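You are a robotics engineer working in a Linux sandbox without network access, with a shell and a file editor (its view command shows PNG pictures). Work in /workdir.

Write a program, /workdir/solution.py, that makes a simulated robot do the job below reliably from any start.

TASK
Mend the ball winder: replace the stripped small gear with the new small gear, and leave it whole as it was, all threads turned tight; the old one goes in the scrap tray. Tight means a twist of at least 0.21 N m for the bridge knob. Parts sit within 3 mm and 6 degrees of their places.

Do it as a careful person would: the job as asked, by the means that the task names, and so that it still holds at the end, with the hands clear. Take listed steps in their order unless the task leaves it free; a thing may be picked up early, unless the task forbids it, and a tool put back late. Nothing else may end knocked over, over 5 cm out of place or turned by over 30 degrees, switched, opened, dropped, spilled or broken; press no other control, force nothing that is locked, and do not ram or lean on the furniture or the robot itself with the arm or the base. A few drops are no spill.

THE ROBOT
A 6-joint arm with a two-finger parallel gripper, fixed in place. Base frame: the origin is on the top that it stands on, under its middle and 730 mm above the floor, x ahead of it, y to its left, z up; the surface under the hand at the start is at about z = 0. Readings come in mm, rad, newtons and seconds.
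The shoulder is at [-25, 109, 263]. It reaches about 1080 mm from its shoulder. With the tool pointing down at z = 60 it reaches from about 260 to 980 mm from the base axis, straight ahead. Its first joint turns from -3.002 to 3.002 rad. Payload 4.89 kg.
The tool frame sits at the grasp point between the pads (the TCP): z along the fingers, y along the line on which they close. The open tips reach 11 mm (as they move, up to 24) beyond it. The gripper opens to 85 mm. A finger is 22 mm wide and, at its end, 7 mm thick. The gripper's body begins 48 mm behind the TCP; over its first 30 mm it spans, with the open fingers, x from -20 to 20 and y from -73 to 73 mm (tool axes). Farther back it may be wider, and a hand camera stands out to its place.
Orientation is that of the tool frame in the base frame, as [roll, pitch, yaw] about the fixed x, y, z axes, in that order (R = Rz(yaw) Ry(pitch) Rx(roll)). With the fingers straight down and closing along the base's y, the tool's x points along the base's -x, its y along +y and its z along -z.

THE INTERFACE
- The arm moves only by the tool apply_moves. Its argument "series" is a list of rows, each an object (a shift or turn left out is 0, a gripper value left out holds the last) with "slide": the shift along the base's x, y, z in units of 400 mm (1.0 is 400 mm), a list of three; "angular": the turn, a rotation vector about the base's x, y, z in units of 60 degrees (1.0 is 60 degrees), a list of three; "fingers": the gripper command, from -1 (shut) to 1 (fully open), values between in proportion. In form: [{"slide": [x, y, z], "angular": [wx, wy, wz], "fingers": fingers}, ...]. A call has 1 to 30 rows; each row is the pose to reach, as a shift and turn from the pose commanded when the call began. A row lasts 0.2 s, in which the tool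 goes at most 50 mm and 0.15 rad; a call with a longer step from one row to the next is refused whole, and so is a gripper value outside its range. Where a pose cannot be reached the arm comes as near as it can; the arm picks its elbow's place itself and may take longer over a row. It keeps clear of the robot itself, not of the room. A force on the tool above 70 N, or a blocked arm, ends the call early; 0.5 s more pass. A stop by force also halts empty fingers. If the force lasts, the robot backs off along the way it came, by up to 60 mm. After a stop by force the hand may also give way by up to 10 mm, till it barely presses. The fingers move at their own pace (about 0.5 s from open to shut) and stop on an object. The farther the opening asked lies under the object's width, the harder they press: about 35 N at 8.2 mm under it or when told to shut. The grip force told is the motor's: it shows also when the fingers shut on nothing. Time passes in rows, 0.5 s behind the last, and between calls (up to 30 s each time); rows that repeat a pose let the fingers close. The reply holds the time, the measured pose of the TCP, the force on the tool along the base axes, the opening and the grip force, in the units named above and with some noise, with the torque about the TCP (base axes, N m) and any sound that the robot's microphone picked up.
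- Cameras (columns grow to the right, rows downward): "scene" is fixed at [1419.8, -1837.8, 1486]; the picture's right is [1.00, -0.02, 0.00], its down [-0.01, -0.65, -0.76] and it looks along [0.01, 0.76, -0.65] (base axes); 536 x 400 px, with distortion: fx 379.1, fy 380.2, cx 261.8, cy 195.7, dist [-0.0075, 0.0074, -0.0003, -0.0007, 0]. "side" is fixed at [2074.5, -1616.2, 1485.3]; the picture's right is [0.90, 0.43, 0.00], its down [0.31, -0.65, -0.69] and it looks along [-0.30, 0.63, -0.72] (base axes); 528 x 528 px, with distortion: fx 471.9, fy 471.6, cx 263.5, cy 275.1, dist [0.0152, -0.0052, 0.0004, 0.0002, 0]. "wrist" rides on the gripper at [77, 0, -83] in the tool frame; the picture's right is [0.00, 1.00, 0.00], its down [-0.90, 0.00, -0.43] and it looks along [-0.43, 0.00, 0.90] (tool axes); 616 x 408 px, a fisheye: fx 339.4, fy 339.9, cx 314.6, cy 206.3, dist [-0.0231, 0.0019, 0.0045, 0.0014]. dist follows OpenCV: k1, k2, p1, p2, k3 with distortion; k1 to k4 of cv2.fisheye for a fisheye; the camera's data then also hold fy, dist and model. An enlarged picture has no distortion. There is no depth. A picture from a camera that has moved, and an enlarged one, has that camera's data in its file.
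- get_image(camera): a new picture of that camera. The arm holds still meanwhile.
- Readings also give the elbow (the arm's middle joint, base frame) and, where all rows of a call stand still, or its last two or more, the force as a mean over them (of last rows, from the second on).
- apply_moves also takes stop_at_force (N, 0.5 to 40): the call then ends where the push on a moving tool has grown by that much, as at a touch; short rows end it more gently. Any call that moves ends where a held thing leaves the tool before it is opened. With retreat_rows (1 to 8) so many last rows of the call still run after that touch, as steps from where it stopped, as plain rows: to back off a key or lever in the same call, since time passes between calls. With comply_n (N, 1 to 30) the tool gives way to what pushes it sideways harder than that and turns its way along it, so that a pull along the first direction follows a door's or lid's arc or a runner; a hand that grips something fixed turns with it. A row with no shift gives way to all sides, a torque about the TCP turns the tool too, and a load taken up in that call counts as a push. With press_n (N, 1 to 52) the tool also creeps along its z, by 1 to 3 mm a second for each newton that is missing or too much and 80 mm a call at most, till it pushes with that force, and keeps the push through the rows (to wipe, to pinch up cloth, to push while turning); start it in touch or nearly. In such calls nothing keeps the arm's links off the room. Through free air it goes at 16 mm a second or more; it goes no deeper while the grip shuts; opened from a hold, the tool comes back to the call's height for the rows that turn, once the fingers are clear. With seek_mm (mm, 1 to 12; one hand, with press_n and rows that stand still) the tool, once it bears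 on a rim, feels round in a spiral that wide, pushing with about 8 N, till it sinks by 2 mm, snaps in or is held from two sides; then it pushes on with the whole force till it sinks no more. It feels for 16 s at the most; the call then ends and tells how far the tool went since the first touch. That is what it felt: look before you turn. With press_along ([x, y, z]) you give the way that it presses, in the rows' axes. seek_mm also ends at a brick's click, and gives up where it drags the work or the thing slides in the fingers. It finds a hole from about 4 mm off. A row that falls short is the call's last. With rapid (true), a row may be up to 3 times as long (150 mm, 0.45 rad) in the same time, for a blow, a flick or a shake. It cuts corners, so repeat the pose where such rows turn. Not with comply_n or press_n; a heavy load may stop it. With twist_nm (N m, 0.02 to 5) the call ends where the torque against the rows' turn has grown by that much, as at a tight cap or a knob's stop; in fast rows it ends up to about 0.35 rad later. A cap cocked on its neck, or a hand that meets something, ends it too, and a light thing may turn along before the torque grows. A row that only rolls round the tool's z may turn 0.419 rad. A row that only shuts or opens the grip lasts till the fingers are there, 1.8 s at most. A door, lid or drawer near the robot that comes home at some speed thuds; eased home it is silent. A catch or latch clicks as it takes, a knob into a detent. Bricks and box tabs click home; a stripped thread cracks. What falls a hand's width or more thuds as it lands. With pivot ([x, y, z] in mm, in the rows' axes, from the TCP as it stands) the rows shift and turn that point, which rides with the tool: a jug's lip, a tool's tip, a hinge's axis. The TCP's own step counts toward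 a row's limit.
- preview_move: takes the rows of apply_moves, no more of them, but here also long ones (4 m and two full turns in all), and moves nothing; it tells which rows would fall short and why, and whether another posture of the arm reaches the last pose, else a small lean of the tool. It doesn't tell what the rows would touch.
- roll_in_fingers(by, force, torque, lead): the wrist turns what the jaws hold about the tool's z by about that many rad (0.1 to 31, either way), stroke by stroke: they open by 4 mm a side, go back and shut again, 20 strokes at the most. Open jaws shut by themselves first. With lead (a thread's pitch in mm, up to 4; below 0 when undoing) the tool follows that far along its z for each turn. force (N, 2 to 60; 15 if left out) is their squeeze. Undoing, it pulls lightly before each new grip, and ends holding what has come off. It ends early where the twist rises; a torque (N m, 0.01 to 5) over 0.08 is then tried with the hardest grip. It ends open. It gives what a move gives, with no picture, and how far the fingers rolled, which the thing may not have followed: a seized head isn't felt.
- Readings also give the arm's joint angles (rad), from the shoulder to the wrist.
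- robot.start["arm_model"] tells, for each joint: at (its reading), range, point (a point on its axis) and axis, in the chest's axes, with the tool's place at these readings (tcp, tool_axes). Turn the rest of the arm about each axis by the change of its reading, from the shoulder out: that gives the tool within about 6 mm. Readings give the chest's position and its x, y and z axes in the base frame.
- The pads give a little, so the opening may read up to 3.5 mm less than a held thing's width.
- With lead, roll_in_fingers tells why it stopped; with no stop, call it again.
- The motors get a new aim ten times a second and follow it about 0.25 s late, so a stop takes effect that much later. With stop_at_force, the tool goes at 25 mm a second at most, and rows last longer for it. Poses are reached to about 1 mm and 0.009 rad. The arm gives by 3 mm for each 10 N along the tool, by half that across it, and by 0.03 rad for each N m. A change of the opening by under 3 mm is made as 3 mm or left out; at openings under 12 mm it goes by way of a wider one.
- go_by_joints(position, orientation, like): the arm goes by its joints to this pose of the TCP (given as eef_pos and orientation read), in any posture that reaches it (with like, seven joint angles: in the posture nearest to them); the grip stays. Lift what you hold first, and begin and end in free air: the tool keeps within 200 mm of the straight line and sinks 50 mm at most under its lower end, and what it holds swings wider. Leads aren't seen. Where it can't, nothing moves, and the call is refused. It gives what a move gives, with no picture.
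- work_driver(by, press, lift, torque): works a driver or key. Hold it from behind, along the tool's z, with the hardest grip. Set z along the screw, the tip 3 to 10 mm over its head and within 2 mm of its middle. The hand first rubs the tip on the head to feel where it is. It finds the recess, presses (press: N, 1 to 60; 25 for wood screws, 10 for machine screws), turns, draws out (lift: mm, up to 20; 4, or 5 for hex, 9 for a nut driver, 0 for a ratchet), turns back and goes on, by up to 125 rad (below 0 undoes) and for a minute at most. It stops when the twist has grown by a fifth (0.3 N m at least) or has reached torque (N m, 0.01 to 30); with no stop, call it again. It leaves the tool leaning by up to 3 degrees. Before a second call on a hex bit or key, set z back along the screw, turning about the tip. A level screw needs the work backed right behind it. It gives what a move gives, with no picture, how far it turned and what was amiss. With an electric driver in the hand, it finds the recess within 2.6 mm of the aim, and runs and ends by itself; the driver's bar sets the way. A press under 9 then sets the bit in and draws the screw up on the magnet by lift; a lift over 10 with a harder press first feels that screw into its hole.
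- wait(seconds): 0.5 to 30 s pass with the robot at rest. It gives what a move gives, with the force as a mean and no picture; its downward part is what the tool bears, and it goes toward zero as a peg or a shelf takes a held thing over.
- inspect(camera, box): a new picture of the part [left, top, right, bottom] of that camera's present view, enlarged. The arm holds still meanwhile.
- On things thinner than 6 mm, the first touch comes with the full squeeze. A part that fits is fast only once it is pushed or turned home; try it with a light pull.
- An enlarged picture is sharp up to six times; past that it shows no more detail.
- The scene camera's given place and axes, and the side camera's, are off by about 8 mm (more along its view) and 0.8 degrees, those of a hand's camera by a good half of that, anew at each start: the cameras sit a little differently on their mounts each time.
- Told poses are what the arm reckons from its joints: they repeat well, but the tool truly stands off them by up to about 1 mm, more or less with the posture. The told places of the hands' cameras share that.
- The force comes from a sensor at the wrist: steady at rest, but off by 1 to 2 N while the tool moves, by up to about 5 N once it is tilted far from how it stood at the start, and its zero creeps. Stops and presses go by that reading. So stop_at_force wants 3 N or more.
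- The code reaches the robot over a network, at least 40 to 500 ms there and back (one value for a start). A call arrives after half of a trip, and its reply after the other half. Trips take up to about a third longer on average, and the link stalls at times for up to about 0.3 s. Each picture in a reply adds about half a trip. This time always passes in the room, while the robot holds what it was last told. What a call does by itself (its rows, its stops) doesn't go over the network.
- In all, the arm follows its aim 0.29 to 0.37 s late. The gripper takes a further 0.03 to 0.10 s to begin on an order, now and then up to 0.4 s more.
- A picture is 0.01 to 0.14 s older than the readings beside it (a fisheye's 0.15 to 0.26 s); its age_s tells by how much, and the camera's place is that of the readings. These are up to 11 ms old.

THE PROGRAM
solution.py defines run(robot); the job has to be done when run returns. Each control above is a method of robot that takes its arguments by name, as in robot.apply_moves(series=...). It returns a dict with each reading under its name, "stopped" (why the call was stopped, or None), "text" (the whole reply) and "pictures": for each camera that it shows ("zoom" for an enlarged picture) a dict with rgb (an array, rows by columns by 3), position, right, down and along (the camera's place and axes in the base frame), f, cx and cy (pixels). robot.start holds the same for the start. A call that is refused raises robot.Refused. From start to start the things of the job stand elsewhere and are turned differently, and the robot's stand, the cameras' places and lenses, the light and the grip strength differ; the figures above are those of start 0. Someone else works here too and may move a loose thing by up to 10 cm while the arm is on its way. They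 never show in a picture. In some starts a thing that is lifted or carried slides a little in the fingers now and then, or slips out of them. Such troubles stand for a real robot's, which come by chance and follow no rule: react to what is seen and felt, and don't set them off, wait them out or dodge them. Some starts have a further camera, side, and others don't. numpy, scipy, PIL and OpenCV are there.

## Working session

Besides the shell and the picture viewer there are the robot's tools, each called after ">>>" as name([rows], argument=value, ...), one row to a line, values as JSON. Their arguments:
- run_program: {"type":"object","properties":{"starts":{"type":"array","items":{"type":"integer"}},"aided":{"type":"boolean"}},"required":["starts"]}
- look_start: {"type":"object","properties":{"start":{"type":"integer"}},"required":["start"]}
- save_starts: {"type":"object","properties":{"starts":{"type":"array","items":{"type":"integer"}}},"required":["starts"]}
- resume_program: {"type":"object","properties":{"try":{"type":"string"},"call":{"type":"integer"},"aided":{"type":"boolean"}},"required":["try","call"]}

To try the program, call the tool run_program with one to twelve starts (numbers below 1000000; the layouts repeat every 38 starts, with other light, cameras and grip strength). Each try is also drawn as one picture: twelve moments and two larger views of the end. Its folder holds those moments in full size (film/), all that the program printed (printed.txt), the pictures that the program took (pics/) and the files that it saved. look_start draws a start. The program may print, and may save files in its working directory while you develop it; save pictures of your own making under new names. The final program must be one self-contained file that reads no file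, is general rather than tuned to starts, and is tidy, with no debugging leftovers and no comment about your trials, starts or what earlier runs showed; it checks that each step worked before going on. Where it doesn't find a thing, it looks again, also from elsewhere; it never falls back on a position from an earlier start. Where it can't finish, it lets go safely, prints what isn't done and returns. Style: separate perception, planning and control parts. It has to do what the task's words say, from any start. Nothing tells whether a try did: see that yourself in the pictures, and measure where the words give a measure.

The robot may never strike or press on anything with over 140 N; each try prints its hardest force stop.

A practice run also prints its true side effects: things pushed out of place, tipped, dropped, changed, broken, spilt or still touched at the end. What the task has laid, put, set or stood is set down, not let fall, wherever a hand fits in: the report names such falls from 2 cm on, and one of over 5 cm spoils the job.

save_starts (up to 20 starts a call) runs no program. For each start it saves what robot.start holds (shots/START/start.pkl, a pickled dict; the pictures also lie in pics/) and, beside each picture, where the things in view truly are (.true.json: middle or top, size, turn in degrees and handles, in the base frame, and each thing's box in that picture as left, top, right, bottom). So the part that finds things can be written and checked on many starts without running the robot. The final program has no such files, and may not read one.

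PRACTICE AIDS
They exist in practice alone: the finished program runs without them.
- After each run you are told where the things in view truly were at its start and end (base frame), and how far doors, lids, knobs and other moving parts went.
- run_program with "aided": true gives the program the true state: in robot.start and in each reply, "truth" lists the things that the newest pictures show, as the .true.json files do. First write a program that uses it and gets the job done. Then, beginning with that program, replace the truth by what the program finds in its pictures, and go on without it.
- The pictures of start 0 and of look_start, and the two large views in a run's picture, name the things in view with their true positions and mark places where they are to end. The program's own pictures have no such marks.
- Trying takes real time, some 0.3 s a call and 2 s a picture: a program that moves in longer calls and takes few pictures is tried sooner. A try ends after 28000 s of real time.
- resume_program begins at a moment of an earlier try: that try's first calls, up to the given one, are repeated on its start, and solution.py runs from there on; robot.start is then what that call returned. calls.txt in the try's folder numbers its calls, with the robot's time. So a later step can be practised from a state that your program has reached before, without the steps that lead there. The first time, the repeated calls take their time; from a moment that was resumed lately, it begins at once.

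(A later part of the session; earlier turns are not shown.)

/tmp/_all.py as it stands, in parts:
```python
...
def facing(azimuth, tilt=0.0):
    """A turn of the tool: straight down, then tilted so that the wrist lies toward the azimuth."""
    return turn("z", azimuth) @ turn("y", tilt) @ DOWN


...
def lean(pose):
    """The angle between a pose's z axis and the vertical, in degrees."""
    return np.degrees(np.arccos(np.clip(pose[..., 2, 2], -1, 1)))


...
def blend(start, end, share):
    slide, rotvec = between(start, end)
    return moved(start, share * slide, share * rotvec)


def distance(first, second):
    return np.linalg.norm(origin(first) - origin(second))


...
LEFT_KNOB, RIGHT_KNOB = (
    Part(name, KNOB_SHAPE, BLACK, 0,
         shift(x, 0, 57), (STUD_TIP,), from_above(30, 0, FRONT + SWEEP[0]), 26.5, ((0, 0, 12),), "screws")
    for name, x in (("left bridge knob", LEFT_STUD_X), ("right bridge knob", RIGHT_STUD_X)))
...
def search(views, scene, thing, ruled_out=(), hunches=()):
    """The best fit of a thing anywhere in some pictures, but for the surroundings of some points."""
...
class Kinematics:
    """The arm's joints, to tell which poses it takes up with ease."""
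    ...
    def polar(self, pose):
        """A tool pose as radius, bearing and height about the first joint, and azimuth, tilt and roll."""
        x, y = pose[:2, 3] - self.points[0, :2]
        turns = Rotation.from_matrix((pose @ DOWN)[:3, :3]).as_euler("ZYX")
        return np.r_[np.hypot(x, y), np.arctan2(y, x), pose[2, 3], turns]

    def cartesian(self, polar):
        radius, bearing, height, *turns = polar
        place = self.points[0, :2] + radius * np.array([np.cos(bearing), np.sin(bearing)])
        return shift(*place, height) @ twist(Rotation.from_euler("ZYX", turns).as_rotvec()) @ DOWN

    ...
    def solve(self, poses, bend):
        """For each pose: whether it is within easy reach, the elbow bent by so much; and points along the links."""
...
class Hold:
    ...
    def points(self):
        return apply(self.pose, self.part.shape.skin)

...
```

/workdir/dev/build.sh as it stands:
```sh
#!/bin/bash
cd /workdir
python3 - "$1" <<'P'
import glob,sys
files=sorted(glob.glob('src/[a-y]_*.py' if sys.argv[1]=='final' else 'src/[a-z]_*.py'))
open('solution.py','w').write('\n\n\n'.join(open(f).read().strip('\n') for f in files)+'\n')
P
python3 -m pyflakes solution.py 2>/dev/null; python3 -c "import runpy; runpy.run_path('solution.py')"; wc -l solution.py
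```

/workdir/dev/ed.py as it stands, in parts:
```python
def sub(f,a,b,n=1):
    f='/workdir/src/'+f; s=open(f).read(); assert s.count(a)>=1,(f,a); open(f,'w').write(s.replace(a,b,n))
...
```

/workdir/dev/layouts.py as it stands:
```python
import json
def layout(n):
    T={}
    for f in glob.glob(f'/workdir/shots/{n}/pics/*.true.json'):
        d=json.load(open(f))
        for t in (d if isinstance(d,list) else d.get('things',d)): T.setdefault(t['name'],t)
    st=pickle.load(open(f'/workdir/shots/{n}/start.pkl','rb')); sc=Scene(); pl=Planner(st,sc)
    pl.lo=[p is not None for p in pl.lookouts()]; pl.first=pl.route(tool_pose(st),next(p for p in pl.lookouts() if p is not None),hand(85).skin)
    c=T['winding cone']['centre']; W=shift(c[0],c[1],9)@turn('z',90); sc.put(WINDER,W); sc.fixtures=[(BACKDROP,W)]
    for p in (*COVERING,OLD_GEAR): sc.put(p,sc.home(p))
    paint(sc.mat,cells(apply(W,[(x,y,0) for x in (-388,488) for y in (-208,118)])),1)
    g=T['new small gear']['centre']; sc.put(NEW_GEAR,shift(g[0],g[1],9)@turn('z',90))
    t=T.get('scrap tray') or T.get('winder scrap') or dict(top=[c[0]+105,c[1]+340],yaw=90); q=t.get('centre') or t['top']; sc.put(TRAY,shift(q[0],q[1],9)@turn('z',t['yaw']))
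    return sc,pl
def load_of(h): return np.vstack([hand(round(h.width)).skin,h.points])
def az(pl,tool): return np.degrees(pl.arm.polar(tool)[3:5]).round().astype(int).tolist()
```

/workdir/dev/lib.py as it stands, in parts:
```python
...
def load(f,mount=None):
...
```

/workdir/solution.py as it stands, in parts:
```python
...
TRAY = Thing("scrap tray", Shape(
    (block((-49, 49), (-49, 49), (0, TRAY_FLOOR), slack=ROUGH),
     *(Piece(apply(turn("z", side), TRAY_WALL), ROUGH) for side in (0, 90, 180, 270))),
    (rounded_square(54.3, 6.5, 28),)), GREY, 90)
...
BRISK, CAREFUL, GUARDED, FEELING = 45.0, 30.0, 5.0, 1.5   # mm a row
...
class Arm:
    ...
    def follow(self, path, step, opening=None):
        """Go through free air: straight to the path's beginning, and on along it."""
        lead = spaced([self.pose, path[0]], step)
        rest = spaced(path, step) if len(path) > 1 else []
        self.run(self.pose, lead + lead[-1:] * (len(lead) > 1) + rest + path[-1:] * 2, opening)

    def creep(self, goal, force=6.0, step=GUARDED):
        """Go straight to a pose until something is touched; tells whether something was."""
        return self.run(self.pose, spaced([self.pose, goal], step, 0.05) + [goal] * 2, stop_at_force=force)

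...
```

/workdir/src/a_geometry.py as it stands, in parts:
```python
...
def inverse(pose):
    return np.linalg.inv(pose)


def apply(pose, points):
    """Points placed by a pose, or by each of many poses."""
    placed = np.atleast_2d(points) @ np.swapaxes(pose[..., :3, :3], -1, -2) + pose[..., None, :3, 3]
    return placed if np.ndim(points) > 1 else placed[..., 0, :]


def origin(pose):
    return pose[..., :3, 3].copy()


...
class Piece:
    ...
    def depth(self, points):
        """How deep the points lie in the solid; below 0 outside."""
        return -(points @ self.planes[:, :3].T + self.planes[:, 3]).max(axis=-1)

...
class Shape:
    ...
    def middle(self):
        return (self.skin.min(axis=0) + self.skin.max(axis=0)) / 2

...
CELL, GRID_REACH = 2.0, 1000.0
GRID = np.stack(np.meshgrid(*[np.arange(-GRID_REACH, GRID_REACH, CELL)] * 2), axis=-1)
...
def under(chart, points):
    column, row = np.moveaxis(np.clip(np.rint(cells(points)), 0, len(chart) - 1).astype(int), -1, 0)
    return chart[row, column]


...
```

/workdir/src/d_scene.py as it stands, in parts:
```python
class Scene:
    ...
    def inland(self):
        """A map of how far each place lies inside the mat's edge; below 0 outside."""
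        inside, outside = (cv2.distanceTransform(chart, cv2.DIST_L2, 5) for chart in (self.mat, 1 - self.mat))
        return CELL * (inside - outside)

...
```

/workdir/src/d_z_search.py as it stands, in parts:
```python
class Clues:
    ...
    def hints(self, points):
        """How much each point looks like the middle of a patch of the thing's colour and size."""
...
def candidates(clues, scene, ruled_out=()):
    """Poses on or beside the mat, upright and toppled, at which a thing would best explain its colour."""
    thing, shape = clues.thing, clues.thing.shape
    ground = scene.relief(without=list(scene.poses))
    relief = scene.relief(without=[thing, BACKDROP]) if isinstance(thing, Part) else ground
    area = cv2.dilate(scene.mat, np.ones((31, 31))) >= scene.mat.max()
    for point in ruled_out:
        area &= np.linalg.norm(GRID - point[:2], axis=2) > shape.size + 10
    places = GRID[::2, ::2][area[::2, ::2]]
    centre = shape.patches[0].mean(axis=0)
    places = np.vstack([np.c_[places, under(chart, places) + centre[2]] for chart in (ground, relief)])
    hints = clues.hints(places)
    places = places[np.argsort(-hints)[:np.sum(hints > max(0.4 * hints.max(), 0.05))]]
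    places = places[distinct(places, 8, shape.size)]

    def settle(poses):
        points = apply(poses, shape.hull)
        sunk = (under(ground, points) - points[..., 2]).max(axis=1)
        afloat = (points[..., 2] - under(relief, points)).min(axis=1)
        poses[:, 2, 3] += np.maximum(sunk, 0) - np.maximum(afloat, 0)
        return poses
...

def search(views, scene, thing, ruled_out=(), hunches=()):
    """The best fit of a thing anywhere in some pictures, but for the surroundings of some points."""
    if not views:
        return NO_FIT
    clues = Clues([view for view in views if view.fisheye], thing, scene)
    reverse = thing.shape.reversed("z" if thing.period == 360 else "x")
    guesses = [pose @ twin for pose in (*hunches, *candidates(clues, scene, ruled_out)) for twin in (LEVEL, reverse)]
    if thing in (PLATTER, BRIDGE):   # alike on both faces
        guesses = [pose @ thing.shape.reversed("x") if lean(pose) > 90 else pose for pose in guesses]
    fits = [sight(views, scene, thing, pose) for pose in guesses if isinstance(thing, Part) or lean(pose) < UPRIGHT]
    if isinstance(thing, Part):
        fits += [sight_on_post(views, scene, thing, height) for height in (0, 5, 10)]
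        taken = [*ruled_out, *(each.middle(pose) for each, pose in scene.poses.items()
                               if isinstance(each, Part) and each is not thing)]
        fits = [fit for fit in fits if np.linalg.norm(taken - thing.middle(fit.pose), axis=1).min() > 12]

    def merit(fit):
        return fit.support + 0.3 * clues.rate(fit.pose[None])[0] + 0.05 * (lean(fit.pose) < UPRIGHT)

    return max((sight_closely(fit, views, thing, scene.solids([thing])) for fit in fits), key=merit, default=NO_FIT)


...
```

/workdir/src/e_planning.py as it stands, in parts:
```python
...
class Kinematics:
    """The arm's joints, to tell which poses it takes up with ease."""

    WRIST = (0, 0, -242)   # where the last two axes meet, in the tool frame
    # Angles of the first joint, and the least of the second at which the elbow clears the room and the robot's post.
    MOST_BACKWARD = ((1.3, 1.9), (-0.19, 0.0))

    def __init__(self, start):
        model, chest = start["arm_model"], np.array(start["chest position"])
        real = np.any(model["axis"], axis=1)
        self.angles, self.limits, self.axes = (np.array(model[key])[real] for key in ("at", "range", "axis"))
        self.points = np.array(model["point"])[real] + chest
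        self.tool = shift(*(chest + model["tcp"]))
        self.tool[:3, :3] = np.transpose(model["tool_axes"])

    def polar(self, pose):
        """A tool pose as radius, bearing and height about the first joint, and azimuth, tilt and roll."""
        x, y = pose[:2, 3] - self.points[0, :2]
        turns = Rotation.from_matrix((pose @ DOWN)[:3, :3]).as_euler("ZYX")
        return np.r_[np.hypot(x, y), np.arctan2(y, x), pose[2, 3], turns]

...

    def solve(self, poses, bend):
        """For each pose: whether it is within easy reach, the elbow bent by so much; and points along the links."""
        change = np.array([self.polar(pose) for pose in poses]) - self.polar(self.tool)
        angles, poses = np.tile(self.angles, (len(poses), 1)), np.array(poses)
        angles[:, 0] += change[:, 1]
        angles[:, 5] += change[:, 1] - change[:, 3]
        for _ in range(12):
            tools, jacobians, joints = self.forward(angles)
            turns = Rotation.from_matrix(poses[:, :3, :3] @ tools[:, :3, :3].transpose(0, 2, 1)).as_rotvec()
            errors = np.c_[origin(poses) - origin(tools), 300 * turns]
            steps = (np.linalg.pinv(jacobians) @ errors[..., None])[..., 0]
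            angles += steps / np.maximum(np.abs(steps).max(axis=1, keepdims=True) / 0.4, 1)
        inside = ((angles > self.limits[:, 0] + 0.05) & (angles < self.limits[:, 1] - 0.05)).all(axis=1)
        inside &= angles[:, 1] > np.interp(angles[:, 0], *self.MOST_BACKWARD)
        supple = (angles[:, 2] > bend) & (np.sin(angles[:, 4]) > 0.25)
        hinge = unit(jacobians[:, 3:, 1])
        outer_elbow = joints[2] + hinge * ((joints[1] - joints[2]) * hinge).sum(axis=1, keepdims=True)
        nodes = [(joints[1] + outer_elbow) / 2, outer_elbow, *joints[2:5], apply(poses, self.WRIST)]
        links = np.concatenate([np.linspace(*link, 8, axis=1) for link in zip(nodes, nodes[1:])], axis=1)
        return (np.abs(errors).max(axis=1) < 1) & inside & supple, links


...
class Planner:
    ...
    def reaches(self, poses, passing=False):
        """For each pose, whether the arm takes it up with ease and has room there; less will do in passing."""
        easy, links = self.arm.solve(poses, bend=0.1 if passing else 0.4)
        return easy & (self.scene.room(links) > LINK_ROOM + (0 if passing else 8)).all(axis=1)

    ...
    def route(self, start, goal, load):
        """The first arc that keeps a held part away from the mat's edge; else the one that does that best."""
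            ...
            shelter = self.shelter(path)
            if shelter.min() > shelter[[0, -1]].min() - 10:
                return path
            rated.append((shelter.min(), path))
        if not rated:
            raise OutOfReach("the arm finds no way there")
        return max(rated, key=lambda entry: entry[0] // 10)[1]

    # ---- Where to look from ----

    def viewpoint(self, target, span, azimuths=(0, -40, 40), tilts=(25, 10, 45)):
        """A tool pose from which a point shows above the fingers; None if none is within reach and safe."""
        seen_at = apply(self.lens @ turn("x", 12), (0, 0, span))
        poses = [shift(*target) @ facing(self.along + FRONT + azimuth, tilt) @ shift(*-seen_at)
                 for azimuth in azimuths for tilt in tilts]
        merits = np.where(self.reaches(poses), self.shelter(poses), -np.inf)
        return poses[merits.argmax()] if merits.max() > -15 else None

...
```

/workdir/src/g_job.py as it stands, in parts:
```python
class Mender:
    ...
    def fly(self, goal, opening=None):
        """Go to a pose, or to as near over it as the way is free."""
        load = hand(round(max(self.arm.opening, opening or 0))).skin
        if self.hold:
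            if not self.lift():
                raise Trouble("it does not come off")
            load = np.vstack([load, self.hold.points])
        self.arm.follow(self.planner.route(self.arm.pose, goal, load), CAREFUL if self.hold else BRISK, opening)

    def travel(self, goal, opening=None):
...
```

View /tmp/m.png

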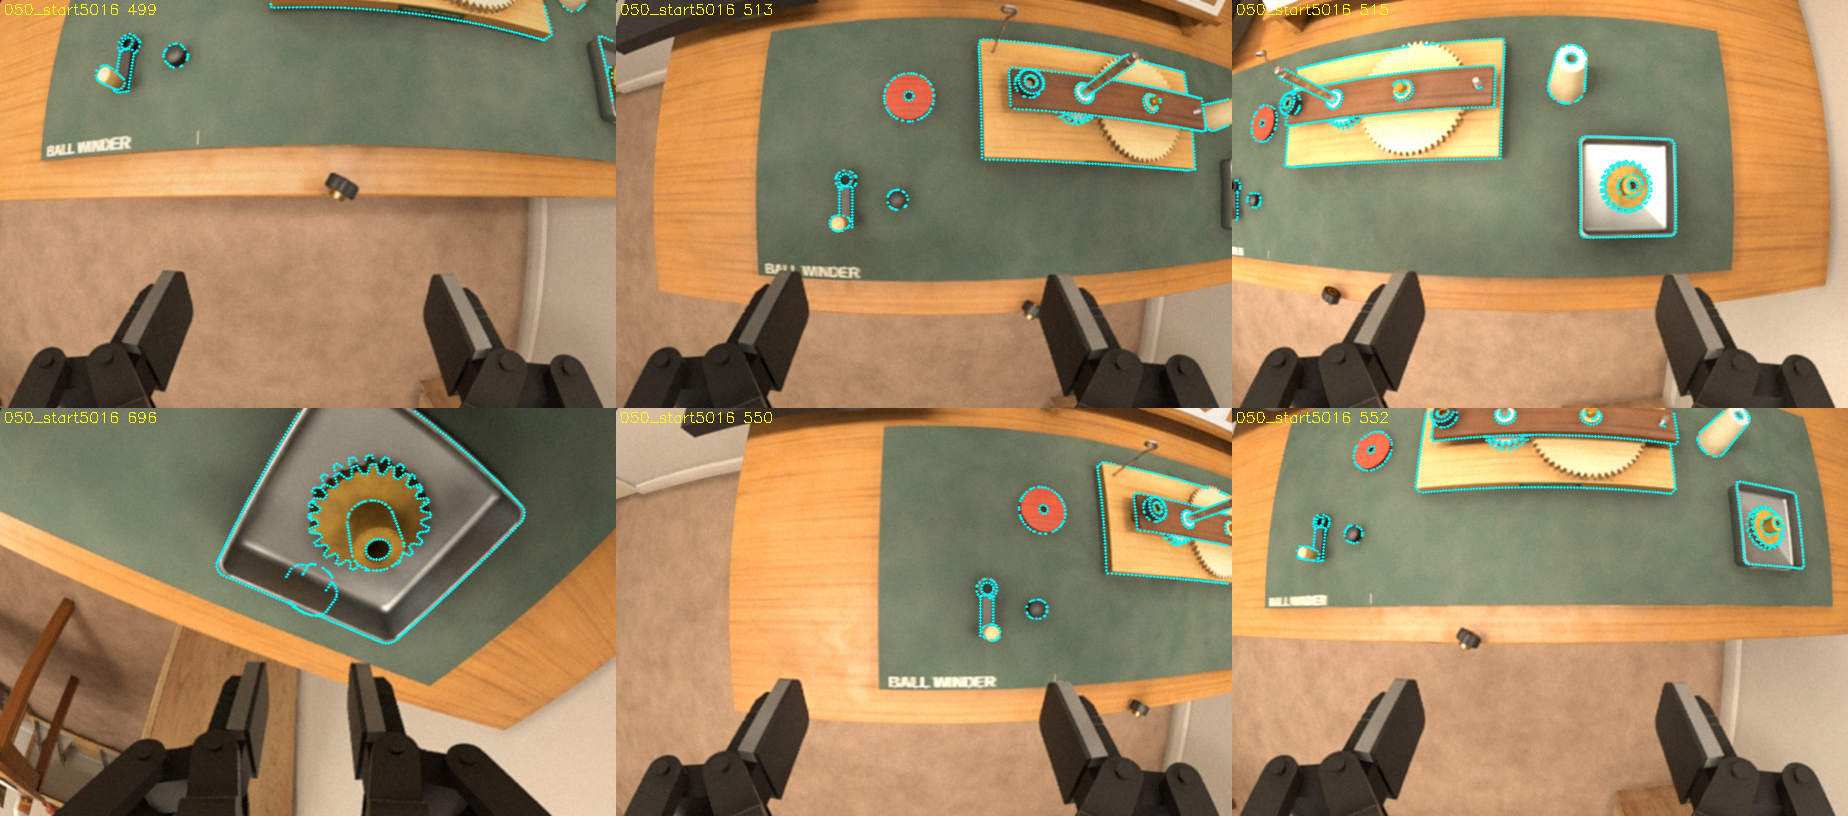

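```bash
cd /workdir && cat dev/regress_find.py dev/regress_sum.py dev/droptest.py dev/ed.py; sed -n 1,200p src/b_shapes.py; ls runs | wc -l; du -sh runs
```

```text
exec(open('/workdir/dev/lib.py').read())
RANDOM.random(int(sys.argv[1]) if sys.argv[1:] else 0)
bad=0;n=0;t0=time.time()
for run in sorted(glob.glob('runs/02[2-9]_*')):
    F=sorted(glob.glob(run+'/v_*.pk'))
    if not F: continue
    v=load(F[0]); f=search_winder(v); t=true(v,'winding cone'); n+=1
    if f.support<.75: bad+=1; print(run[5:],round(float(f.support),2),(origin(f.pose)-t[0]['centre'])[:2].round(0) if t else None,round(heading(f.pose)),end=' | ')
print('bad',bad,'of',n,'%.1f s each'%((time.time()-t0)/n))
import pickle,numpy as np
np.set_printoptions(precision=2,suppress=True,linewidth=200)
R=pickle.load(open('/tmp/R0.pk','rb'))+pickle.load(open('/tmp/R1.pk','rb'))
for key in sorted({(r[3],r[2],r[4]) for r in R}):
    L=[r for r in R if (r[3],r[2],r[4])==key and r[5]>0.5]
    if not L: continue
    o,n,l=(np.array([r[k] for r in L]) for k in (5,6,7)); e=np.array([r[8] for r in L])
    print(key,len(L),'old',np.percentile(o,[0,50]),'new',np.percentile(n,[0,5,50]),'lk',np.percentile(l,[0,5]),'err',np.nanmax(np.abs(e),axis=0))
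print()
for r in R:
    if r[6]<0.55 or r[5]<0.5: print(*r[:5],'%.2f %.2f lk %.2f'%r[5:8],r[8])
exec(open('/workdir/dev/lib.py').read()); exec(open('/workdir/dev/layouts.py').read())
rng=np.random.default_rng(int(sys.argv[1]))
RESTS={CAP:[turn('x',87),turn('x',180),LEVEL],CONE:[turn('x',95)],PLATTER:[LEVEL],CRANK:[turn('y',87),turn('y',-87),turn('x',140),LEVEL],
       RIGHT_KNOB:[turn('x',40),turn('x',90),turn('x',180),LEVEL],BRIDGE:[LEVEL],NEW_GEAR:[turn('x',90),turn('x',127),turn('x',180),LEVEL]}
stats={}
for n in rng.permutation(38)[:int(sys.argv[2])]:
    sc,pl=layout(n); W=sc.poses[WINDER]
    for p in (*COVERING,OLD_GEAR,NEW_GEAR):
        h=Hold.usual(p); keep=sc.poses.pop(p)
        spot=keep if p is NEW_GEAR else pl.place_in_tray(h) if p is OLD_GEAR else pl.parking(h)
        for k,rest in enumerate(RESTS.get(p,[])):
            for _ in range(200):
                # somewhere near the line from its home to its spot
                a,b=p.middle(sc.home(p)),p.middle(spot); xy=(a+rng.uniform(0,1)*(b-a))[:2]+rng.normal(size=2)*50
                pose=shift(*xy,0)@turn('z',rng.uniform(0,360) if p is not BRIDGE else 90+rng.normal()*15)@rest@shift(*-p.shape.middle)
                pts=apply(pose,p.shape.skin); g=under(sc.relief(),pts)
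                if np.ptp(g)<0.1 and g.max()>5 and g.max()<60 and g.max()!=13: break
            else: continue
            pose=raised(pose,g.max()-pts[:,2].min()); first=pose; t0=time.time(); story=[]
            try:
                for step in range(4):
                    sc.put(p,pose); tool,h=pl.grasp(p)
                    view=pl.viewpoint(p.middle(pose),250); view=view if view is not None else pl.overviews([(45,0)])[0]
                    pl.route(view,standoff(tool),hand(h.opening).skin); del sc.poses[p]
                    if h.is_usual: story.append('usual'); break
                    place=pl.parking(h); pl.route(raised(tool,15),h.tool(raised(place,18)),load_of(h))
                    story.append((az(pl,tool),az(pl,h.tool(place)),round(lean(place))))
                    pose=raised(levelled(place),9-place[2,3]) if lean(place)<STEADY else place
            except Trouble as e: story.append(str(e))
            sc.poses.pop(p,None)
            ok=story[-1]=='usual'; stats.setdefault((p.name,round(lean(first))),[]).append(len(story) if ok else 0)
            if not ok or len(story)>3 or sys.argv[3:]: print(n,p.name,round(lean(first)),apply(inverse(W),p.middle(first)).round(),'az',round(heading(first,'z')),'%.0fs'%(time.time()-t0),story,flush=True)
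        sc.put(p,levelled(spot))
for k,v in stats.items(): print(k,v)
def sub(f,a,b,n=1):
    f='/workdir/src/'+f; s=open(f).read(); assert s.count(a)>=1,(f,a); open(f,'w').write(s.replace(a,b,n))
def span(f,a,z,b):
    """replace from the start of a up to (not including) z"""
    f='/workdir/src/'+f; s=open(f).read(); i=s.index(a); j=s.index(z,i) if z else len(s); open(f,'w').write(s[:i]+b+s[j:])

# ======================================================================================
# The things. Each stands on its own z = 0, round ones about their z axis.
# The winder's x runs from the tall shaft to the wooden gear, its y away from the front.
# ======================================================================================

MAT_TOP = 9.0
TRAY_FLOOR = 4.0
TEETH = 22
THREAD_PITCH = 1.25
SPINDLE_X, LEFT_STUD_X, RIGHT_STUD_X = 95.0, -68.0, 180.0
SHAFT_TIP, SPINDLE_TIP, STUD_TIP = 167.0, 72.0, 69.0
FRONT = -90.0
SWEEP = (25.0, 155.0)   # the azimuths, from the front, between which a hand on a knob clears the tall shaft
LEAD = THREAD_PITCH * np.ptp(SWEEP) / 360   # a knob's travel in one such sweep


def fingertip(opening):
    """How far the fingertips stand beyond the TCP."""
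    return np.sqrt(57.5 ** 2 - (opening / 2 - 5.7) ** 2) - 33


@lru_cache(maxsize=None)
def hand(opening):
    """The gripper, its camera and the wrist in the tool frame."""
    tip, gap = fingertip(opening), opening / 2
    knuckle = 62 + 0.13 * opening
    pieces = [
        block((-20, 20), (-38, 38), (-103, -48), slack=ROUGH),
        lathe([(38, -103), (38, -150), (48, -190), (48, -290)], slack=ROUGH),
        block((-53, -31), (-15, 15), (-121, -84), slack=ROUGH),
        Piece([(x, y, z) for x, z in ((75, -116), (97, -105), (86, -84), (65, -94), (35, -125), (35, -100))
               for y in (-14, 14)], slack=ROUGH),
    ]
    for side in (-1, 1):
        finger = [(gap, tip), (gap + 7, tip), (gap + 14, tip - 18), (gap + 16, tip - 45), (gap, tip - 45)]
        links = [(gap + 2, tip - 42), (gap + 23, tip - 42), (knuckle, -66), (knuckle, -80), (10, -80), (10, -55)]
        pieces.append(Piece([(x, side * y, z) for y, z in finger for x in (-11.5, 11.5)], slack=ROUGH))
        pieces.append(Piece([(x, side * y, z) for y, z in links for x in (-18, 18)], slack=ROUGH))
    return Shape(tuple(pieces))


def cog(z):
    """The line round the small gear's teeth."""
    flanks = [(24.56, -5.56), (28.94, -2.22), (28.94, 2.22), (24.56, 5.56)]
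    return np.array([apply(turn("z", offset + 360 * tooth / TEETH), (radius, 0, z))
                     for tooth in range(TEETH) for radius, offset in flanks])


def rounded_square(half, radius, z):
    corners = apply(turn("z", 7.5), circle(radius, z, count=24))
    return corners + (half - radius) * np.sign(corners) * [1, 1, 0]


def from_above(height, x=0.0, azimuth=FRONT):
    return shift(x, 0, height) @ facing(azimuth)


def from_the_front(height, width):
    """A slanting grasp that keeps the hand beside the tall shaft; the fingertips' lower edge is at the height."""
    return shift(0, 1, height) @ facing(FRONT, 55) @ shift(11, 0, -fingertip(width))


@dataclass(frozen=True, eq=False)
class Thing:
    name: str
    shape: Shape
    colour: tuple   # bounds on warmth, pinkness and brightness; see View.colours
    period: float   # the turn in degrees after which it looks the same; 0 if it is round

    @property
    def colours(self):
        return [piece.colour or self.colour for piece in self.shape.pieces]

    def middle(self, pose):
        return apply(pose, self.shape.middle)


@dataclass(frozen=True, eq=False)
class Part(Thing):
    home: np.ndarray    # its pose in the winder
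    tips: tuple         # the heights in the winder of the tips of the posts that it goes on
    grasp: np.ndarray   # the tool's usual pose in the part's frame
    width: float        # between the pads at that grasp
    handles: tuple      # the points at which it can be pinched when it lies otherwise
    joint: str = "slides"   # or "snaps", or "screws"
    lying: float = 90.0     # its lean when it lies on its side


GREEN = ((-0.15, 0.13), (-0.15, 0.08), (-1.2, 0.5))
BLACK = ((-0.1, 0.4), (0.14, 0.4), (-2.5, 0.15))
WHITE = ((-0.15, 0.3), (0.14, 0.32), (0.1, 1.5))
GREY = ((-0.15, 0.17), (0.14, 0.32), (-1.2, 1.5))
CREAM = ((0.14, 0.58), (0.04, 0.17), (-0.2, 1.5))
BEECH = ((0.22, 1.0), (-0.08, 0.15), (-0.7, 1.5))
BRASS = ((0.6, 2.5), (-1.0, -0.05), (-1.4, 1.2))
BROWN = ((0.25, 1.0), (0.22, 0.42), (-1.0, 0.4))
RED = ((0.4, 2.0), (0.45, 1.5), (-1.2, 0.6))
WARM = ((0.2, 2.5), (-1.0, 1.5), (-2.5, 1.5))

WINDER = Thing("winder", Shape((
    block((-109.4, 199.5), (-71.7, 71.7), (8, 25)),
    *(lathe([(6, 0), (6, 8)], (x, y), ROUGH) for x in (-95, 185) for y in (-57, 57)),
    lathe([(5, 25), (5, 156)]),
    lathe([(3.5, 156), (3.5, SHAFT_TIP)], slack=ROUGH),
    lathe([(68, 25), (68, 37)], (SPINDLE_X, 0), slack=ROUGH),
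    lathe([(11, 37), (11, 60)], (SPINDLE_X, 0), slack=ROUGH),
    lathe([(6.4, 61), (6.4, SPINDLE_TIP - 1)], (SPINDLE_X, 0)),
    lathe([(8, 25), (8, 47), (4, STUD_TIP)], (LEFT_STUD_X, 0), slack=ROUGH),
    lathe([(8, 25), (8, 47), (4, STUD_TIP)], (RIGHT_STUD_X, 0), slack=ROUGH),
    lathe([(3, 25), (3, 105)], (-97.5, 58), slack=ROUGH),
    lathe([(12, 105), (12, 128)], (-97.5, 58), slack=ROUGH),
)), WARM, 360)
TRAY_WALL = [(x, y, z) for half, z in ((50, 0), (54.5, 27.5)) for x in (half - 2, half) for y in (2 - half, half - 2)]
TRAY = Thing("scrap tray", Shape(
    (block((-49, 49), (-49, 49), (0, TRAY_FLOOR), slack=ROUGH),
     *(Piece(apply(turn("z", side), TRAY_WALL), ROUGH) for side in (0, 90, 180, 270))),
    (rounded_square(54.3, 6.5, 28),)), GREY, 90)

CAP = Part(
    "end cap", Shape((lathe([(10.4, 0), (11, 0.7), (11, 12.6), (8.6, 14.6), (4.4, 16)]),)), BLACK, 0,
    shift(z=157), (SHAFT_TIP,), from_above(26), 22, ((0, 0, 8),), "snaps")
CONE = Part(
    "winding cone", Shape((lathe([(21, 0), (22, 1), (15, 83), (14, 84)]),), (circle(5.5, 82.5), circle(5.5, 1))),
    CREAM, 0, shift(z=71), (SHAFT_TIP,), from_above(75), 35, ((0, 0, 55), (0, 0, 30), (0, 0, 72)))
PLATTER = Part(
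    "platter", Shape((lathe([(28, 0), (29, 1), (29, 9), (28, 10)]),), (circle(5.5, 9), circle(5.5, 1))), RED, 0,
    shift(z=61), (SHAFT_TIP,), from_the_front(1.5, 58), 58, ((0, 0, 7),))
CRANK_SHAPE = Shape((
    lathe([(10, 0), (11, 1), (11, 11.7), (10, 12.7)]),
    block((-6.6, 6.6), (-53.7, -8), (3, 11.5)),
    lathe([(6.5, 12), (8.5, 35), (8, 45), (4.7, 49.5)], (0, -47.7), colour=BEECH),
), (circle(6.9, 11.3),))
CRANK = Part(
    "crank", CRANK_SHAPE, BLACK, 360,
    shift(SPINDLE_X, 0, 61), (SPINDLE_TIP,), from_above(26), 22, ((0, 0, 8), (0, -47.7, 34), (0, -25, 7)), "snaps")
KNOB_SHAPE = Shape((
    lathe([(13, 5), (14.1, 7), (14.1, 16.6), (13, 18)], slack=0.4),
    lathe([(7.5, 0), (7.5, 5), (6.6, 18.05)], colour=BRASS),
), (circle(13, 18), circle(6.67, 18)))
LEFT_KNOB, RIGHT_KNOB = (
    Part(name, KNOB_SHAPE, BLACK, 0,
         shift(x, 0, 57), (STUD_TIP,), from_above(30, 0, FRONT + SWEEP[0]), 26.5, ((0, 0, 12),), "screws")
    for name, x in (("left bridge knob", LEFT_STUD_X), ("right bridge knob", RIGHT_STUD_X)))
BRIDGE_SHAPE = Shape((block((-84.3, 196.3), (-22, 22), (0, 10), bevel=0.7),), (
    *(circle(11.6, 10, (x, 0)) for x in (0, SPINDLE_X)),
    *(circle(4.3, 10, (x, 0)) for x in (LEFT_STUD_X, RIGHT_STUD_X))))
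BRIDGE = Part(
    "gear bridge", BRIDGE_SHAPE, BROWN, 360, shift(z=47), (SHAFT_TIP, SPINDLE_TIP),
    from_above(23, 75, FRONT - 90), 44, tuple((x, 0, 7) for x in (56, 20, 92, -16, 128)))
GEAR_SHAPE = Shape((
    lathe([(27.5, 0.5), (27.5, 11.5)], slack=ROUGH),
    lathe([(11, 11.5), (11, 35), (10, 36)]),
), (cog(12), cog(0), circle(5.17, 35), circle(5.17, 0)))
OLD_GEAR, NEW_GEAR = (
    Part(name, GEAR_SHAPE, colour, 360 / TEETH,
         shift(z=25), (SHAFT_TIP,), from_the_front(14.5, 22), 22, ((0, 0, 27), (0, 0, 8)), lying=127)
    for name, colour in (("stripped gear", BRASS), ("new gear", WHITE)))

COVERING = (CAP, CONE, PLATTER, CRANK, RIGHT_KNOB, LEFT_KNOB, BRIDGE)
# The leaflet's stand behind the mat, as steps in the winder's frame.
BACKDROP = Shape(tuple(block((-190, 290), (near, 380), (0, top), slack=ROUGH)
                       for near, top in ((140, 110), (180, 170), (220, 225), (260, 280), (300, 340))))

177
2.7G	runs
```

```bash
cd /workdir && cat > /tmp/e1.py <<'P'
exec(open('/workdir/dev/lib.py').read())
def ik(K,poses):
    seen=[]; old=K.forward
    K.forward=lambda a:(seen.append(a.copy()),old(a))[1]
    K.solve(poses,0.1); K.forward=old
    return seen[-1]
st=pickle.load(open('/workdir/shots/2/start.pkl','rb')); K=Kinematics(st)
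for tilt in (0,25,55,-30):
  for az in (0,-40,65):
    print('tilt',tilt,'az',az,[ (r, ik(K,[K.cartesian([r,np.radians(50),z,*K.polar(facing(az,tilt))[3:]]) for z in (30,90,200)])[:,2].round(2).tolist()) for r in (260,300,340,400)])
rows=pickle.load(open('/tmp/rows.pk','rb'))
for r in sorted([r for r in rows if r[2] and r[3]>240 and r[0]=='2'],key=lambda r:r[10])[:14]: print(*r[3:])
P
python3 /tmp/e1.py
```

```text
tilt 0 az 0 [(260, [2.85, 2.8, 2.61]), (300, [2.73, 2.7, 2.54]), (340, [2.62, 2.59, 2.45]), (400, [2.45, 2.43, 2.31])]
tilt 0 az -40 [(260, [2.85, 2.8, 2.61]), (300, [2.73, 2.7, 2.54]), (340, [2.62, 2.59, 2.45]), (400, [2.45, 2.43, 2.31])]
tilt 0 az 65 [(260, [2.85, 2.8, 2.61]), (300, [2.73, 2.7, 2.54]), (340, [2.62, 2.59, 2.45]), (400, [2.45, 2.43, 2.31])]
tilt 25 az 0 [(260, [2.61, 2.57, 2.41]), (300, [2.5, 2.47, 2.33]), (340, [2.39, 2.36, 2.24]), (400, [2.23, 2.2, 2.09])]
tilt 25 az -40 [(260, [2.78, 2.73, 2.54]), (300, [2.67, 2.64, 2.48]), (340, [2.57, 2.54, 2.4]), (400, [2.41, 2.39, 2.27])]
tilt 25 az 65 [(260, [2.55, 2.51, 2.37]), (300, [2.43, 2.4, 2.28]), (340, [2.32, 2.3, 2.18]), (400, [2.15, 2.13, 2.02])]
tilt 55 az 0 [(260, [2.3, 2.29, 2.2]), (300, [2.19, 2.18, 2.1]), (340, [2.08, 2.07, 2.0]), (400, [1.91, 1.9, 1.83])]
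tilt 55 az -40 [(260, [2.56, 2.55, 2.44]), (300, [2.47, 2.47, 2.37]), (340, [2.38, 2.38, 2.29]), (400, [2.24, 2.24, 2.17])]
tilt 55 az 65 [(260, [2.2, 2.19, 2.11]), (300, [2.08, 2.07, 2.0]), (340, [1.96, 1.95, 1.88]), (400, [1.77, 1.76, 1.7])]
tilt -30 az 0 [(260, [2.93, 3.01, 2.85]), (300, [2.84, 2.89, 2.78]), (340, [2.74, 2.78, 2.69]), (400, [2.59, 2.61, 2.55])]
tilt -30 az -40 [(260, [2.77, 2.76, 2.63]), (300, [2.66, 2.66, 2.54]), (340, [2.56, 2.56, 2.46]), (400, [2.4, 2.4, 2.32])]
tilt -30 az 65 [(260, [3.17, 3.03, 2.77]), (300, [3.05, 3.11, 2.83]), (340, [2.91, 2.95, 2.79]), (400, [2.74, 2.76, 2.67])]
488.0 39.0 64.0 -110.0 61.0 0.53 1.23 2.49 4.67 0.97 2.75 229.0 76.0
477.0 98.0 61.0 -115.0 61.0 0.47 1.05 2.61 4.62 1.0 2.78 219.0 134.0
434.0 38.0 34.0 38.0 -40.0 0.05 0.93 2.68 4.21 1.2 -0.49 211.0 167.0
354.0 25.0 34.0 -17.0 -40.0 0.53 0.96 2.68 4.15 2.06 0.69 210.0 162.0
250.0 142.0 57.0 -57.0 61.0 -0.43 -0.07 2.71 1.65 1.08 0.3 208.0 343.0
296.0 68.0 15.0 128.0 55.0 0.47 0.89 2.71 3.88 2.51 -1.9 205.0 179.0
446.0 89.0 66.0 -90.0 56.0 0.34 0.89 2.72 4.07 0.68 2.13 202.0 181.0
374.0 222.0 58.0 29.0 -41.0 0.77 -0.13 2.77 3.35 1.74 0.2 188.0 339.0
365.0 213.0 34.0 -0.0 -41.0 0.41 -0.09 2.77 3.36 1.84 0.32 190.0 334.0
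259.0 90.0 26.0 131.0 54.0 0.71 0.62 2.77 3.4 2.52 -1.59 201.0 230.0
390.0 184.0 13.0 -11.0 -38.0 -0.09 0.06 2.78 3.5 1.63 0.08 197.0 313.0
358.0 151.0 68.0 24.0 -42.0 1.1 0.33 2.78 3.74 2.01 0.54 200.0 272.0
362.0 96.0 53.0 72.0 -22.0 0.32 0.16 2.78 3.16 1.27 -0.91 199.0 298.0
377.0 39.0 64.0 88.0 -27.0 0.46 0.6 2.78 3.62 1.16 -1.02 200.0 232.0
```

```bash
cd /workdir && cat > /tmp/e2.py <<'P'
exec(open('/workdir/dev/lib.py').read()); import re
def ik(K,poses):
    seen=[]; old=K.forward
    K.forward=lambda a:(seen.append(a.copy()),old(a))[1]
    ok,links=K.solve(poses,0.1); K.forward=old
    return ok,seen[-1],links
out,st=pickle.load(open('/workdir/runs/052_start2/bound.pk','rb')); K=Kinematics(st)
B=[]
for poses,t in out:
    m=re.search(r'\(row (\d): ([^;]*); short by ([\d.]+) mm and ([\d.]+)',t)
    if m and m.group(1)=='2' and 'body' in m.group(2):
        d=float(m.group(3)); a,b=poses; B.append((a,b,d/distance(a,b)))
for fold,low in ((2.76,0),(2.72,0),(2.72,240),(2.74,240),(2.7,240),(2.7,250)):
    marg=[]
    for a,b,f in B:
        ds=np.arange(0,120,4); P=[blend(b,a,f+d/500) for d in ds]; ok,ang,links=ik(K,P)
        rad=np.linalg.norm(links[:,:,:2]-K.points[0,:2],axis=2)
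        ok&=(ang[:,2]<fold)&(np.array([K.polar(p)[0] for p in P])>255)&~((links[:,:,2]<200)&(rad<low)).any(axis=1)
        marg.append(ds[ok.argmax()] if ok.any() else 120)
    print(fold,low,np.sort(marg)[:16],np.percentile(marg,[25,50,75]))
P
python3 /tmp/e2.py
```

```text
2.76 0 [0 0 0 0 0 0 8 8 8 8 8 8 8 8 8 8] [ 24.  76. 120.]
2.72 0 [ 0  0  0  0  0  4  8 16 20 20 20 20 24 24 24 24] [ 29.  76. 120.]
2.72 240 [ 8 16 20 20 20 20 24 24 24 24 24 24 24 24 24 24] [ 32.  76. 120.]
2.74 240 [ 8  8 16 16 16 16 16 16 16 16 16 16 16 16 16 16] [ 29.  76. 120.]
2.7 240 [ 8 20 24 24 28 28 28 28 28 28 28 28 28 32 32 32] [ 36.  76. 120.]
2.7 250 [ 8 20 24 24 28 28 28 28 28 28 28 28 28 32 32 32] [ 36.  80. 120.]
```

```bash
cd /workdir && grep -n "GRID\b.*=\|^CELL\|def under" -A1 src/a_geometry.py | head -20 && python3 - <<'P'
exec(open('/workdir/dev/ed.py').read())
sub('e_planning.py','''    MOST_BACKWARD = ((1.3, 1.9), (-0.19, 0.0))
''','''    MOST_BACKWARD = ((1.3, 1.9), (-0.19, 0.0))
    FOOT_RADIUS, FOOT_TOP = 245.0, 200.0   # of the room round the first joint that the wrist and the hand keep out of
''')
sub('e_planning.py','''    def solve(self, poses, bend):
        """For each pose: whether it is within easy reach, the elbow bent by so much; and points along the links."""''',
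'''    def solve(self, poses, least_bend, most_bend):
        """For each pose: whether it is within easy reach, the elbow bent within bounds; and points along the links."""''')
sub('e_planning.py','''        supple = (angles[:, 2] > bend) & (np.sin(angles[:, 4]) > 0.25)
''','''        supple = (angles[:, 2] > least_bend) & (angles[:, 2] < most_bend) & (np.sin(angles[:, 4]) > 0.25)
''')
sub('e_planning.py','''        return (np.abs(errors).max(axis=1) < 1) & inside & supple, links
''','''        clear = ((self.radius(links) > self.FOOT_RADIUS) | (links[..., 2] > self.FOOT_TOP)).all(axis=1)
        clear &= self.radius(origin(poses)) > self.FOOT_RADIUS + 10
        return (np.abs(errors).max(axis=1) < 1) & inside & supple & clear, links
''')
sub('e_planning.py','''    def polar(self, pose):''','''    def radius(self, points):
        return np.linalg.norm(points[..., :2] - self.points[0, :2], axis=-1)

    def polar(self, pose):''')
sub('e_planning.py','''self.arm.solve(poses, bend=0.1 if passing else 0.4)''','''self.arm.solve(poses, 0.1, 2.73) if passing else self.arm.solve(poses, 0.4, 2.69)''')
sub('e_planning.py','''    # ---- Where to look from ----
''','''    def way_out(self, tool):
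        """A pose near by at which the arm is less folded up."""
        return self.arm.cartesian(self.arm.polar(tool) + (30, 0, 20, 0, 0, 0))

    # ---- Where to look from ----
''')
sub('g_job.py','''        self.arm.follow(self.planner.route(self.arm.pose, goal, load), CAREFUL if self.hold else BRISK, opening)
''','''        path = self.planner.route(self.arm.pose, goal, load)
        try:
            self.arm.follow(path, CAREFUL if self.hold else BRISK, opening)
        except OutOfReach:
            self.arm.creep(self.planner.way_out(self.arm.pose))
            raise
''')
sub('d_scene.py','''below 0 outside."""''','''below 0 outside, and 0 while the mat is unknown."""''')
sub('d_scene.py','''return CELL * (inside - outside)''','''return CELL * (inside - outside) * self.mat.max()''')
sub('d_z_search.py','''    area = cv2.dilate(scene.mat, np.ones((31, 31))) >= scene.mat.max()
''','''    inland = scene.inland()
    area = (inland > (-130 if isinstance(thing, Part) else -30)) & (np.linalg.norm(GRID, axis=2) > 220)
''')
sub('d_z_search.py','''    hints = clues.hints(places)
''','''    hints = clues.hints(places) * np.where(under(inland, places) > -55, 1.0, 0.5)
''')
sub('d_z_search.py','''def search(views, scene, thing, ruled_out=(), hunches=()):''','''def cuts_tray(scene, part, pose):
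    """Whether a part at a pose would pass through the scrap tray, whose shaded walls can look like a dark part."""
    if TRAY not in scene.poses or TRAY in scene.missed:
        return False
    points = apply(inverse(pose) @ scene.poses[TRAY], TRAY.shape.skin)
    return max(piece.depth(points).max() for piece in part.shape.pieces) > 4


def search(views, scene, thing, ruled_out=(), hunches=()):''')
sub('d_z_search.py','''        fits = [fit for fit in fits if np.linalg.norm(taken - thing.middle(fit.pose), axis=1).min() > 12]
''','''        fits = [fit for fit in fits if np.linalg.norm(taken - thing.middle(fit.pose), axis=1).min() > 12
                and not cuts_tray(scene, thing, fit.pose)]
''')
P
dev/build.sh final; awk 'length>120' solution.py; grep -n "NO_FIT" src/*.py | head -3; sed -n '/^class Piece/,/^class Shape/p' src/a_geometry.py
```

```text
256:CELL, GRID_REACH = 2.0, 1000.0
257:GRID = np.stack(np.meshgrid(*[np.arange(-GRID_REACH, GRID_REACH, CELL)] * 2), axis=-1)
258-
--
265:def under(chart, points):
266-    column, row = np.moveaxis(np.clip(np.rint(cells(points)), 0, len(chart) - 1).astype(int), -1, 0)
1960 solution.py
src/c_perception.py:164:NO_FIT = Fit(LEVEL, 0.0, LEVEL)
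src/c_perception.py:168:    return max(fits, key=lambda fit: fit.support, default=NO_FIT)
src/d_z_search.py:198:        return NO_FIT
class Piece:
    """A convex solid. The real surface lies within `slack` of it; a colour overrides that of the whole thing."""

    def __init__(self, points, slack=EXACT, colour=None):
        self.hull = ConvexHull(points)
        self.points = self.hull.points[self.hull.vertices]
        self.planes = np.unique(self.hull.equations.round(3), axis=0)
        self.slack, self.colour = slack, colour

    def depth(self, points):
        """How deep the points lie in the solid; below 0 outside."""
        return -(points @ self.planes[:, :3].T + self.planes[:, 3]).max(axis=-1)

    def hides(self, points, eye, grown):
        """Which of the sight lines from the points to the eye pass through the solid."""
        start = points @ self.planes[:, :3].T + self.planes[:, 3] - grown
        slope = (eye - points) @ self.planes[:, :3].T + 1e-9
        crossing = -start / slope
        enters = np.where(slope < 0, crossing, 0).max(axis=1, initial=0)
        leaves = np.where(slope > 0, crossing, 1).min(axis=1, initial=1)
        return enters < leaves

    def outline(self, eye):
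        """The segments that bound the solid as the eye sees it."""
        front = self.hull.equations @ np.r_[eye, 1] > 0
        face, corner = np.nonzero(front[:, None] & ~front[self.hull.neighbors])
        return self.hull.points[self.hull.simplices[face[:, None], (corner[:, None] + [1, 2]) % 3]]

    def patches(self, size):
        """The surface cut into patches: their middles, and their outward normals times their areas."""
        corners, count = self.hull.points[self.hull.simplices], 20000
        areas = np.linalg.norm(np.cross(corners[:, 1] - corners[:, 0], corners[:, 2] - corners[:, 0]), axis=1)
        faces = RANDOM.choice(len(areas), count, p=areas / areas.sum())
        points = (RANDOM.dirichlet([1, 1, 1], count)[..., None] * corners[faces]).sum(axis=1)
        normals = self.hull.equations[faces, :3]
        kinds = (points + 0.6 * size * normals) // size
        _, patch, members = np.unique(kinds, axis=0, return_inverse=True, return_counts=True)
        sums = np.transpose([np.bincount(patch.ravel(), column) for column in np.c_[points, normals].T])
        return sums[:, :3] / members[:, None], sums[:, 3:] * self.hull.area / count

    @cached_property
    def skin(self):
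        """Points all over the surface."""
        low, high = self.points.min(axis=0), self.points.max(axis=0)
        axes = [np.linspace(a, b, int((b - a) / 6) + 2) for a, b in zip(low, high)]
        grid = np.stack(np.meshgrid(*axes), axis=-1).reshape(-1, 3)
        depth = self.depth(grid)
        return np.vstack([self.points, grid[(depth > -0.5) & (depth < 6)]])


def lathe(profile, at=(0, 0), slack=EXACT, colour=None):
    """An upright solid of revolution from (radius, height) pairs."""
    count = 48 if slack < ROUGH else 16
    return Piece(np.vstack([circle(radius, z, at, count) for radius, z in profile]), slack, colour)


def block(xs, ys, zs, bevel=0.0, slack=EXACT):
    corners = np.array([(x, y, z) for x in xs for y in ys for z in zs], float)
    inward = bevel * np.sign(corners.mean(axis=0) - corners)
    return Piece(np.vstack([corners + inward * (1 - axis) for axis in np.eye(3)]), slack)


@dataclass(frozen=True, eq=False)
class Shape:
```

```bash
cd /workdir && cat > /tmp/e3.py <<'P'
exec(open('/workdir/dev/lib.py').read())
for group in ([499],[513,515],[550,552],[696],[659]):
    V=[load(f'/workdir/runs/050_start5016/v_{n:04d}.pk') for n in group]; sc=V[0].scene; sc.poses.pop(RIGHT_KNOB,None)
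    t=time.time(); f=search(V,sc,RIGHT_KNOB); print(group,round(f.support,2),RIGHT_KNOB.middle(f.pose),round(lean(f.pose)),'%.1fs'%(time.time()-t))
P
export OMP_NUM_THREADS=1; python3 /tmp/e3.py; (python3 dev/stress.py 53 20 > /tmp/s51.txt 2>&1 &  python3 dev/droptest.py 5 5 > /tmp/s52.txt 2>&1; wait); cut -c1-200 /tmp/s51.txt /tmp/s52.txt
```

```text
[499] 0.92 [513.98 383.56  14.15] 86 1.3s
[513, 515] 0.77 [510.04 386.79  13.78] 84 1.7s
[550, 552] 0.26 [533.72 405.05  12.54] 129 1.9s
[696] 0.0 [265.46 608.81  85.37] 0 1.2s
[659] 0.89 [411.   730.67  47.82] 64 1.1s
Still running in the background as job /tmp/bash_jobs.1000/8863ccb8a422 (pid 12725).
```

```bash
cd /workdir; cut -c1-200 /tmp/s51.txt /tmp/s52.txt
```

```text
0 28 [265. 430.] [331. 258.] 11s [(236, 212, 0), (404, 476, 1)] shelter [56, 60, 60, 60, 60, 44, 60] ov [2, 2, 2, 2, 2, 2, 2]
1 0 [265. 430.] [389. 202.] 10s [(236, 236, 0), (404, 500, 0)] shelter [44, 60, 60, 60, 60, 60, 60] ov [2, 2, 2, 2, 2, 2, 2]
2 13 [265. 380.] [411. 220.] 11s [(260, 188, 0), (404, 428, 0)] shelter [60, 60, 60, 50, 60, 60, 60] ov [2, 2, 2, 2, 2, 2, 2]
3 2 [215. 480.] [301. 276.] 8s [(212, 224, 0), (356, 536, 0)] shelter [60, 60, 60, 60, 54, 60, 60] ov [2, 2, 2, 2, 2, 2, 2]
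4 33 [265. 430.] [423. 425.] 10s [(260, 236, 0), (416, 212, 0)] shelter [60, 56, 60, 60, 60, 60, 56] ov [2, 2, 2, 2, 2, 2, 2]
5 29 [265. 430.] [390. 256.] 10s [(236, 236, -1), (404, 476, 0)] shelter [58, 56, 60, 60, 60, 60, 60] ov [2, 2, 2, 2, 2, 2, 2]
6 3 [265. 430.] [301. 223.] 13s [(404, 236, 1), (392, 476, 0)] shelter [60, 60, 60, 60, 44, 32, 60] ov [2, 2, 2, 2, 2, 2, 2]
7 15 [265. 430.] [423. 215.] 9s [(260, 236, 0), (404, 464, 0)] shelter [60, 60, 60, 60, 60, 60, 60] ov [2, 2, 2, 2, 2, 2, 2]
8 37 [265. 430.] [275. 224.] 12s [(368, 248, 0), (404, 476, 0)] shelter [60, 60, 60, 60, 58, 44, 60] ov [2, 2, 2, 2, 2, 2, 2]
9 18 [215. 480.] [336. 386.] 8s [(356, 608, 0), (260, 296, 90)] shelter [60, 60, 58, 60, 60, 60, 60] ov [2, 2, 2, 2, 2, 2, 2]
10 2 [215. 480.] [384. 296.] 8s [(212, 284, 1), (356, 512, 0)] shelter [60, 60, 60, 60, 60, 60, 60] ov [2, 2, 2, 2, 2, 2, 2]
11 2 [215. 480.] [375. 256.] 9s [(212, 284, 0), (356, 512, 0)] shelter [60, 60, 60, 60, 60, 54, 60] ov [2, 2, 2, 2, 2, 2, 2]
12 20 [265. 430.] [300. 234.] 14s [(404, 248, 0), (404, 464, 0)] shelter [60, 60, 60, 60, 58, 60, 60] ov [2, 2, 2, 2, 2, 2, 2]
13 6 [265. 480.] [401. 167.] 9s [(320, 296, -1), (404, 536, -1)] shelter [60, 60, 60, 60, 60, 60, 60] ov [2, 2, 2, 2, 2, 2, 2]
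14 3 [265. 430.] [301. 223.] 12s [(404, 248, 0), (404, 464, -1)] shelter [60, 60, 60, 60, 44, 60, 60] ov [2, 2, 2, 2, 2, 2, 2]
15 13 [265. 380.] [397. 179.] 10s [(248, 188, 0), (404, 416, 0)] shelter [60, 60, 60, 60, 46, 60, 60] ov [2, 2, 2, 2, 2, 2, 2]
16 27 [265. 430.] [425. 350.] 9s [(404, 140, 0), (308, 200, -65)] shelter [60, 60, 60, 60, 60, 60, 60] ov [2, 2, 2, 2, 2, 2, 2]
17 2 [215. 480.] [366. 235.] 10s [(272, 296, 0), (356, 512, 0)] shelter [60, 60, 60, 60, 54, 60, 60] ov [2, 2, 2, 2, 2, 2, 2]
18 19 [265. 430.] [264. 251.] 13s [(368, 236, 1), (404, 476, 0)] shelter [60, 60, 60, 60, 44, 44, 60] ov [2, 2, 2, 2, 2, 2, 2]
19 1 [265. 430.] [405. 111.] 12s [(320, 248, 1), (404, 464, 0)] shelter [60, 56, 60, 60, 60, 60, 60] ov [2, 2, 2, 2, 2, 2, 2]
24 crank 140 [237. -82.  38.] az 56 95s ['there is no free place for the crank']
('end cap', 87) [2, 2, 3, 2, 2]
('end cap', 180) [3, 3, 3, 3, 3]
('end cap', 0) [1, 2, 1, 1, 1]
('winding cone', 95) [2, 3, 2, 2, 2]
('platter', 0) [1, 1, 1, 1, 1]
('crank', 87) [2, 2, 2, 2, 2, 2, 2, 2, 3, 2]
('crank', 140) [3, 2, 3, 3, 0]
('crank', 0) [2, 2, 2, 2, 2]
('right bridge knob', 40) [2, 2, 2, 2, 2]
('right bridge knob', 90) [2, 2, 2, 2, 3]
('right bridge knob', 180) [3, 3, 3, 3, 3]
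('right bridge knob', 0) [1, 1, 1, 1, 1]
('gear bridge', 0) [2, 1, 1, 1, 1]
('new gear', 90) [1, 2, 2, 1, 2]
('new gear', 127) [3, 2, 2, 2, 2]
('new gear', 180) [3, 3, 3, 3, 3]
('new gear', 0) [1, 1, 1, 1, 1]
```

```bash
cd /workdir && rm -rf runs/*/pics runs/050*/v_* && cp solution.py /tmp/final_v4.py && dev/build.sh
```

```text
2046 solution.py
```

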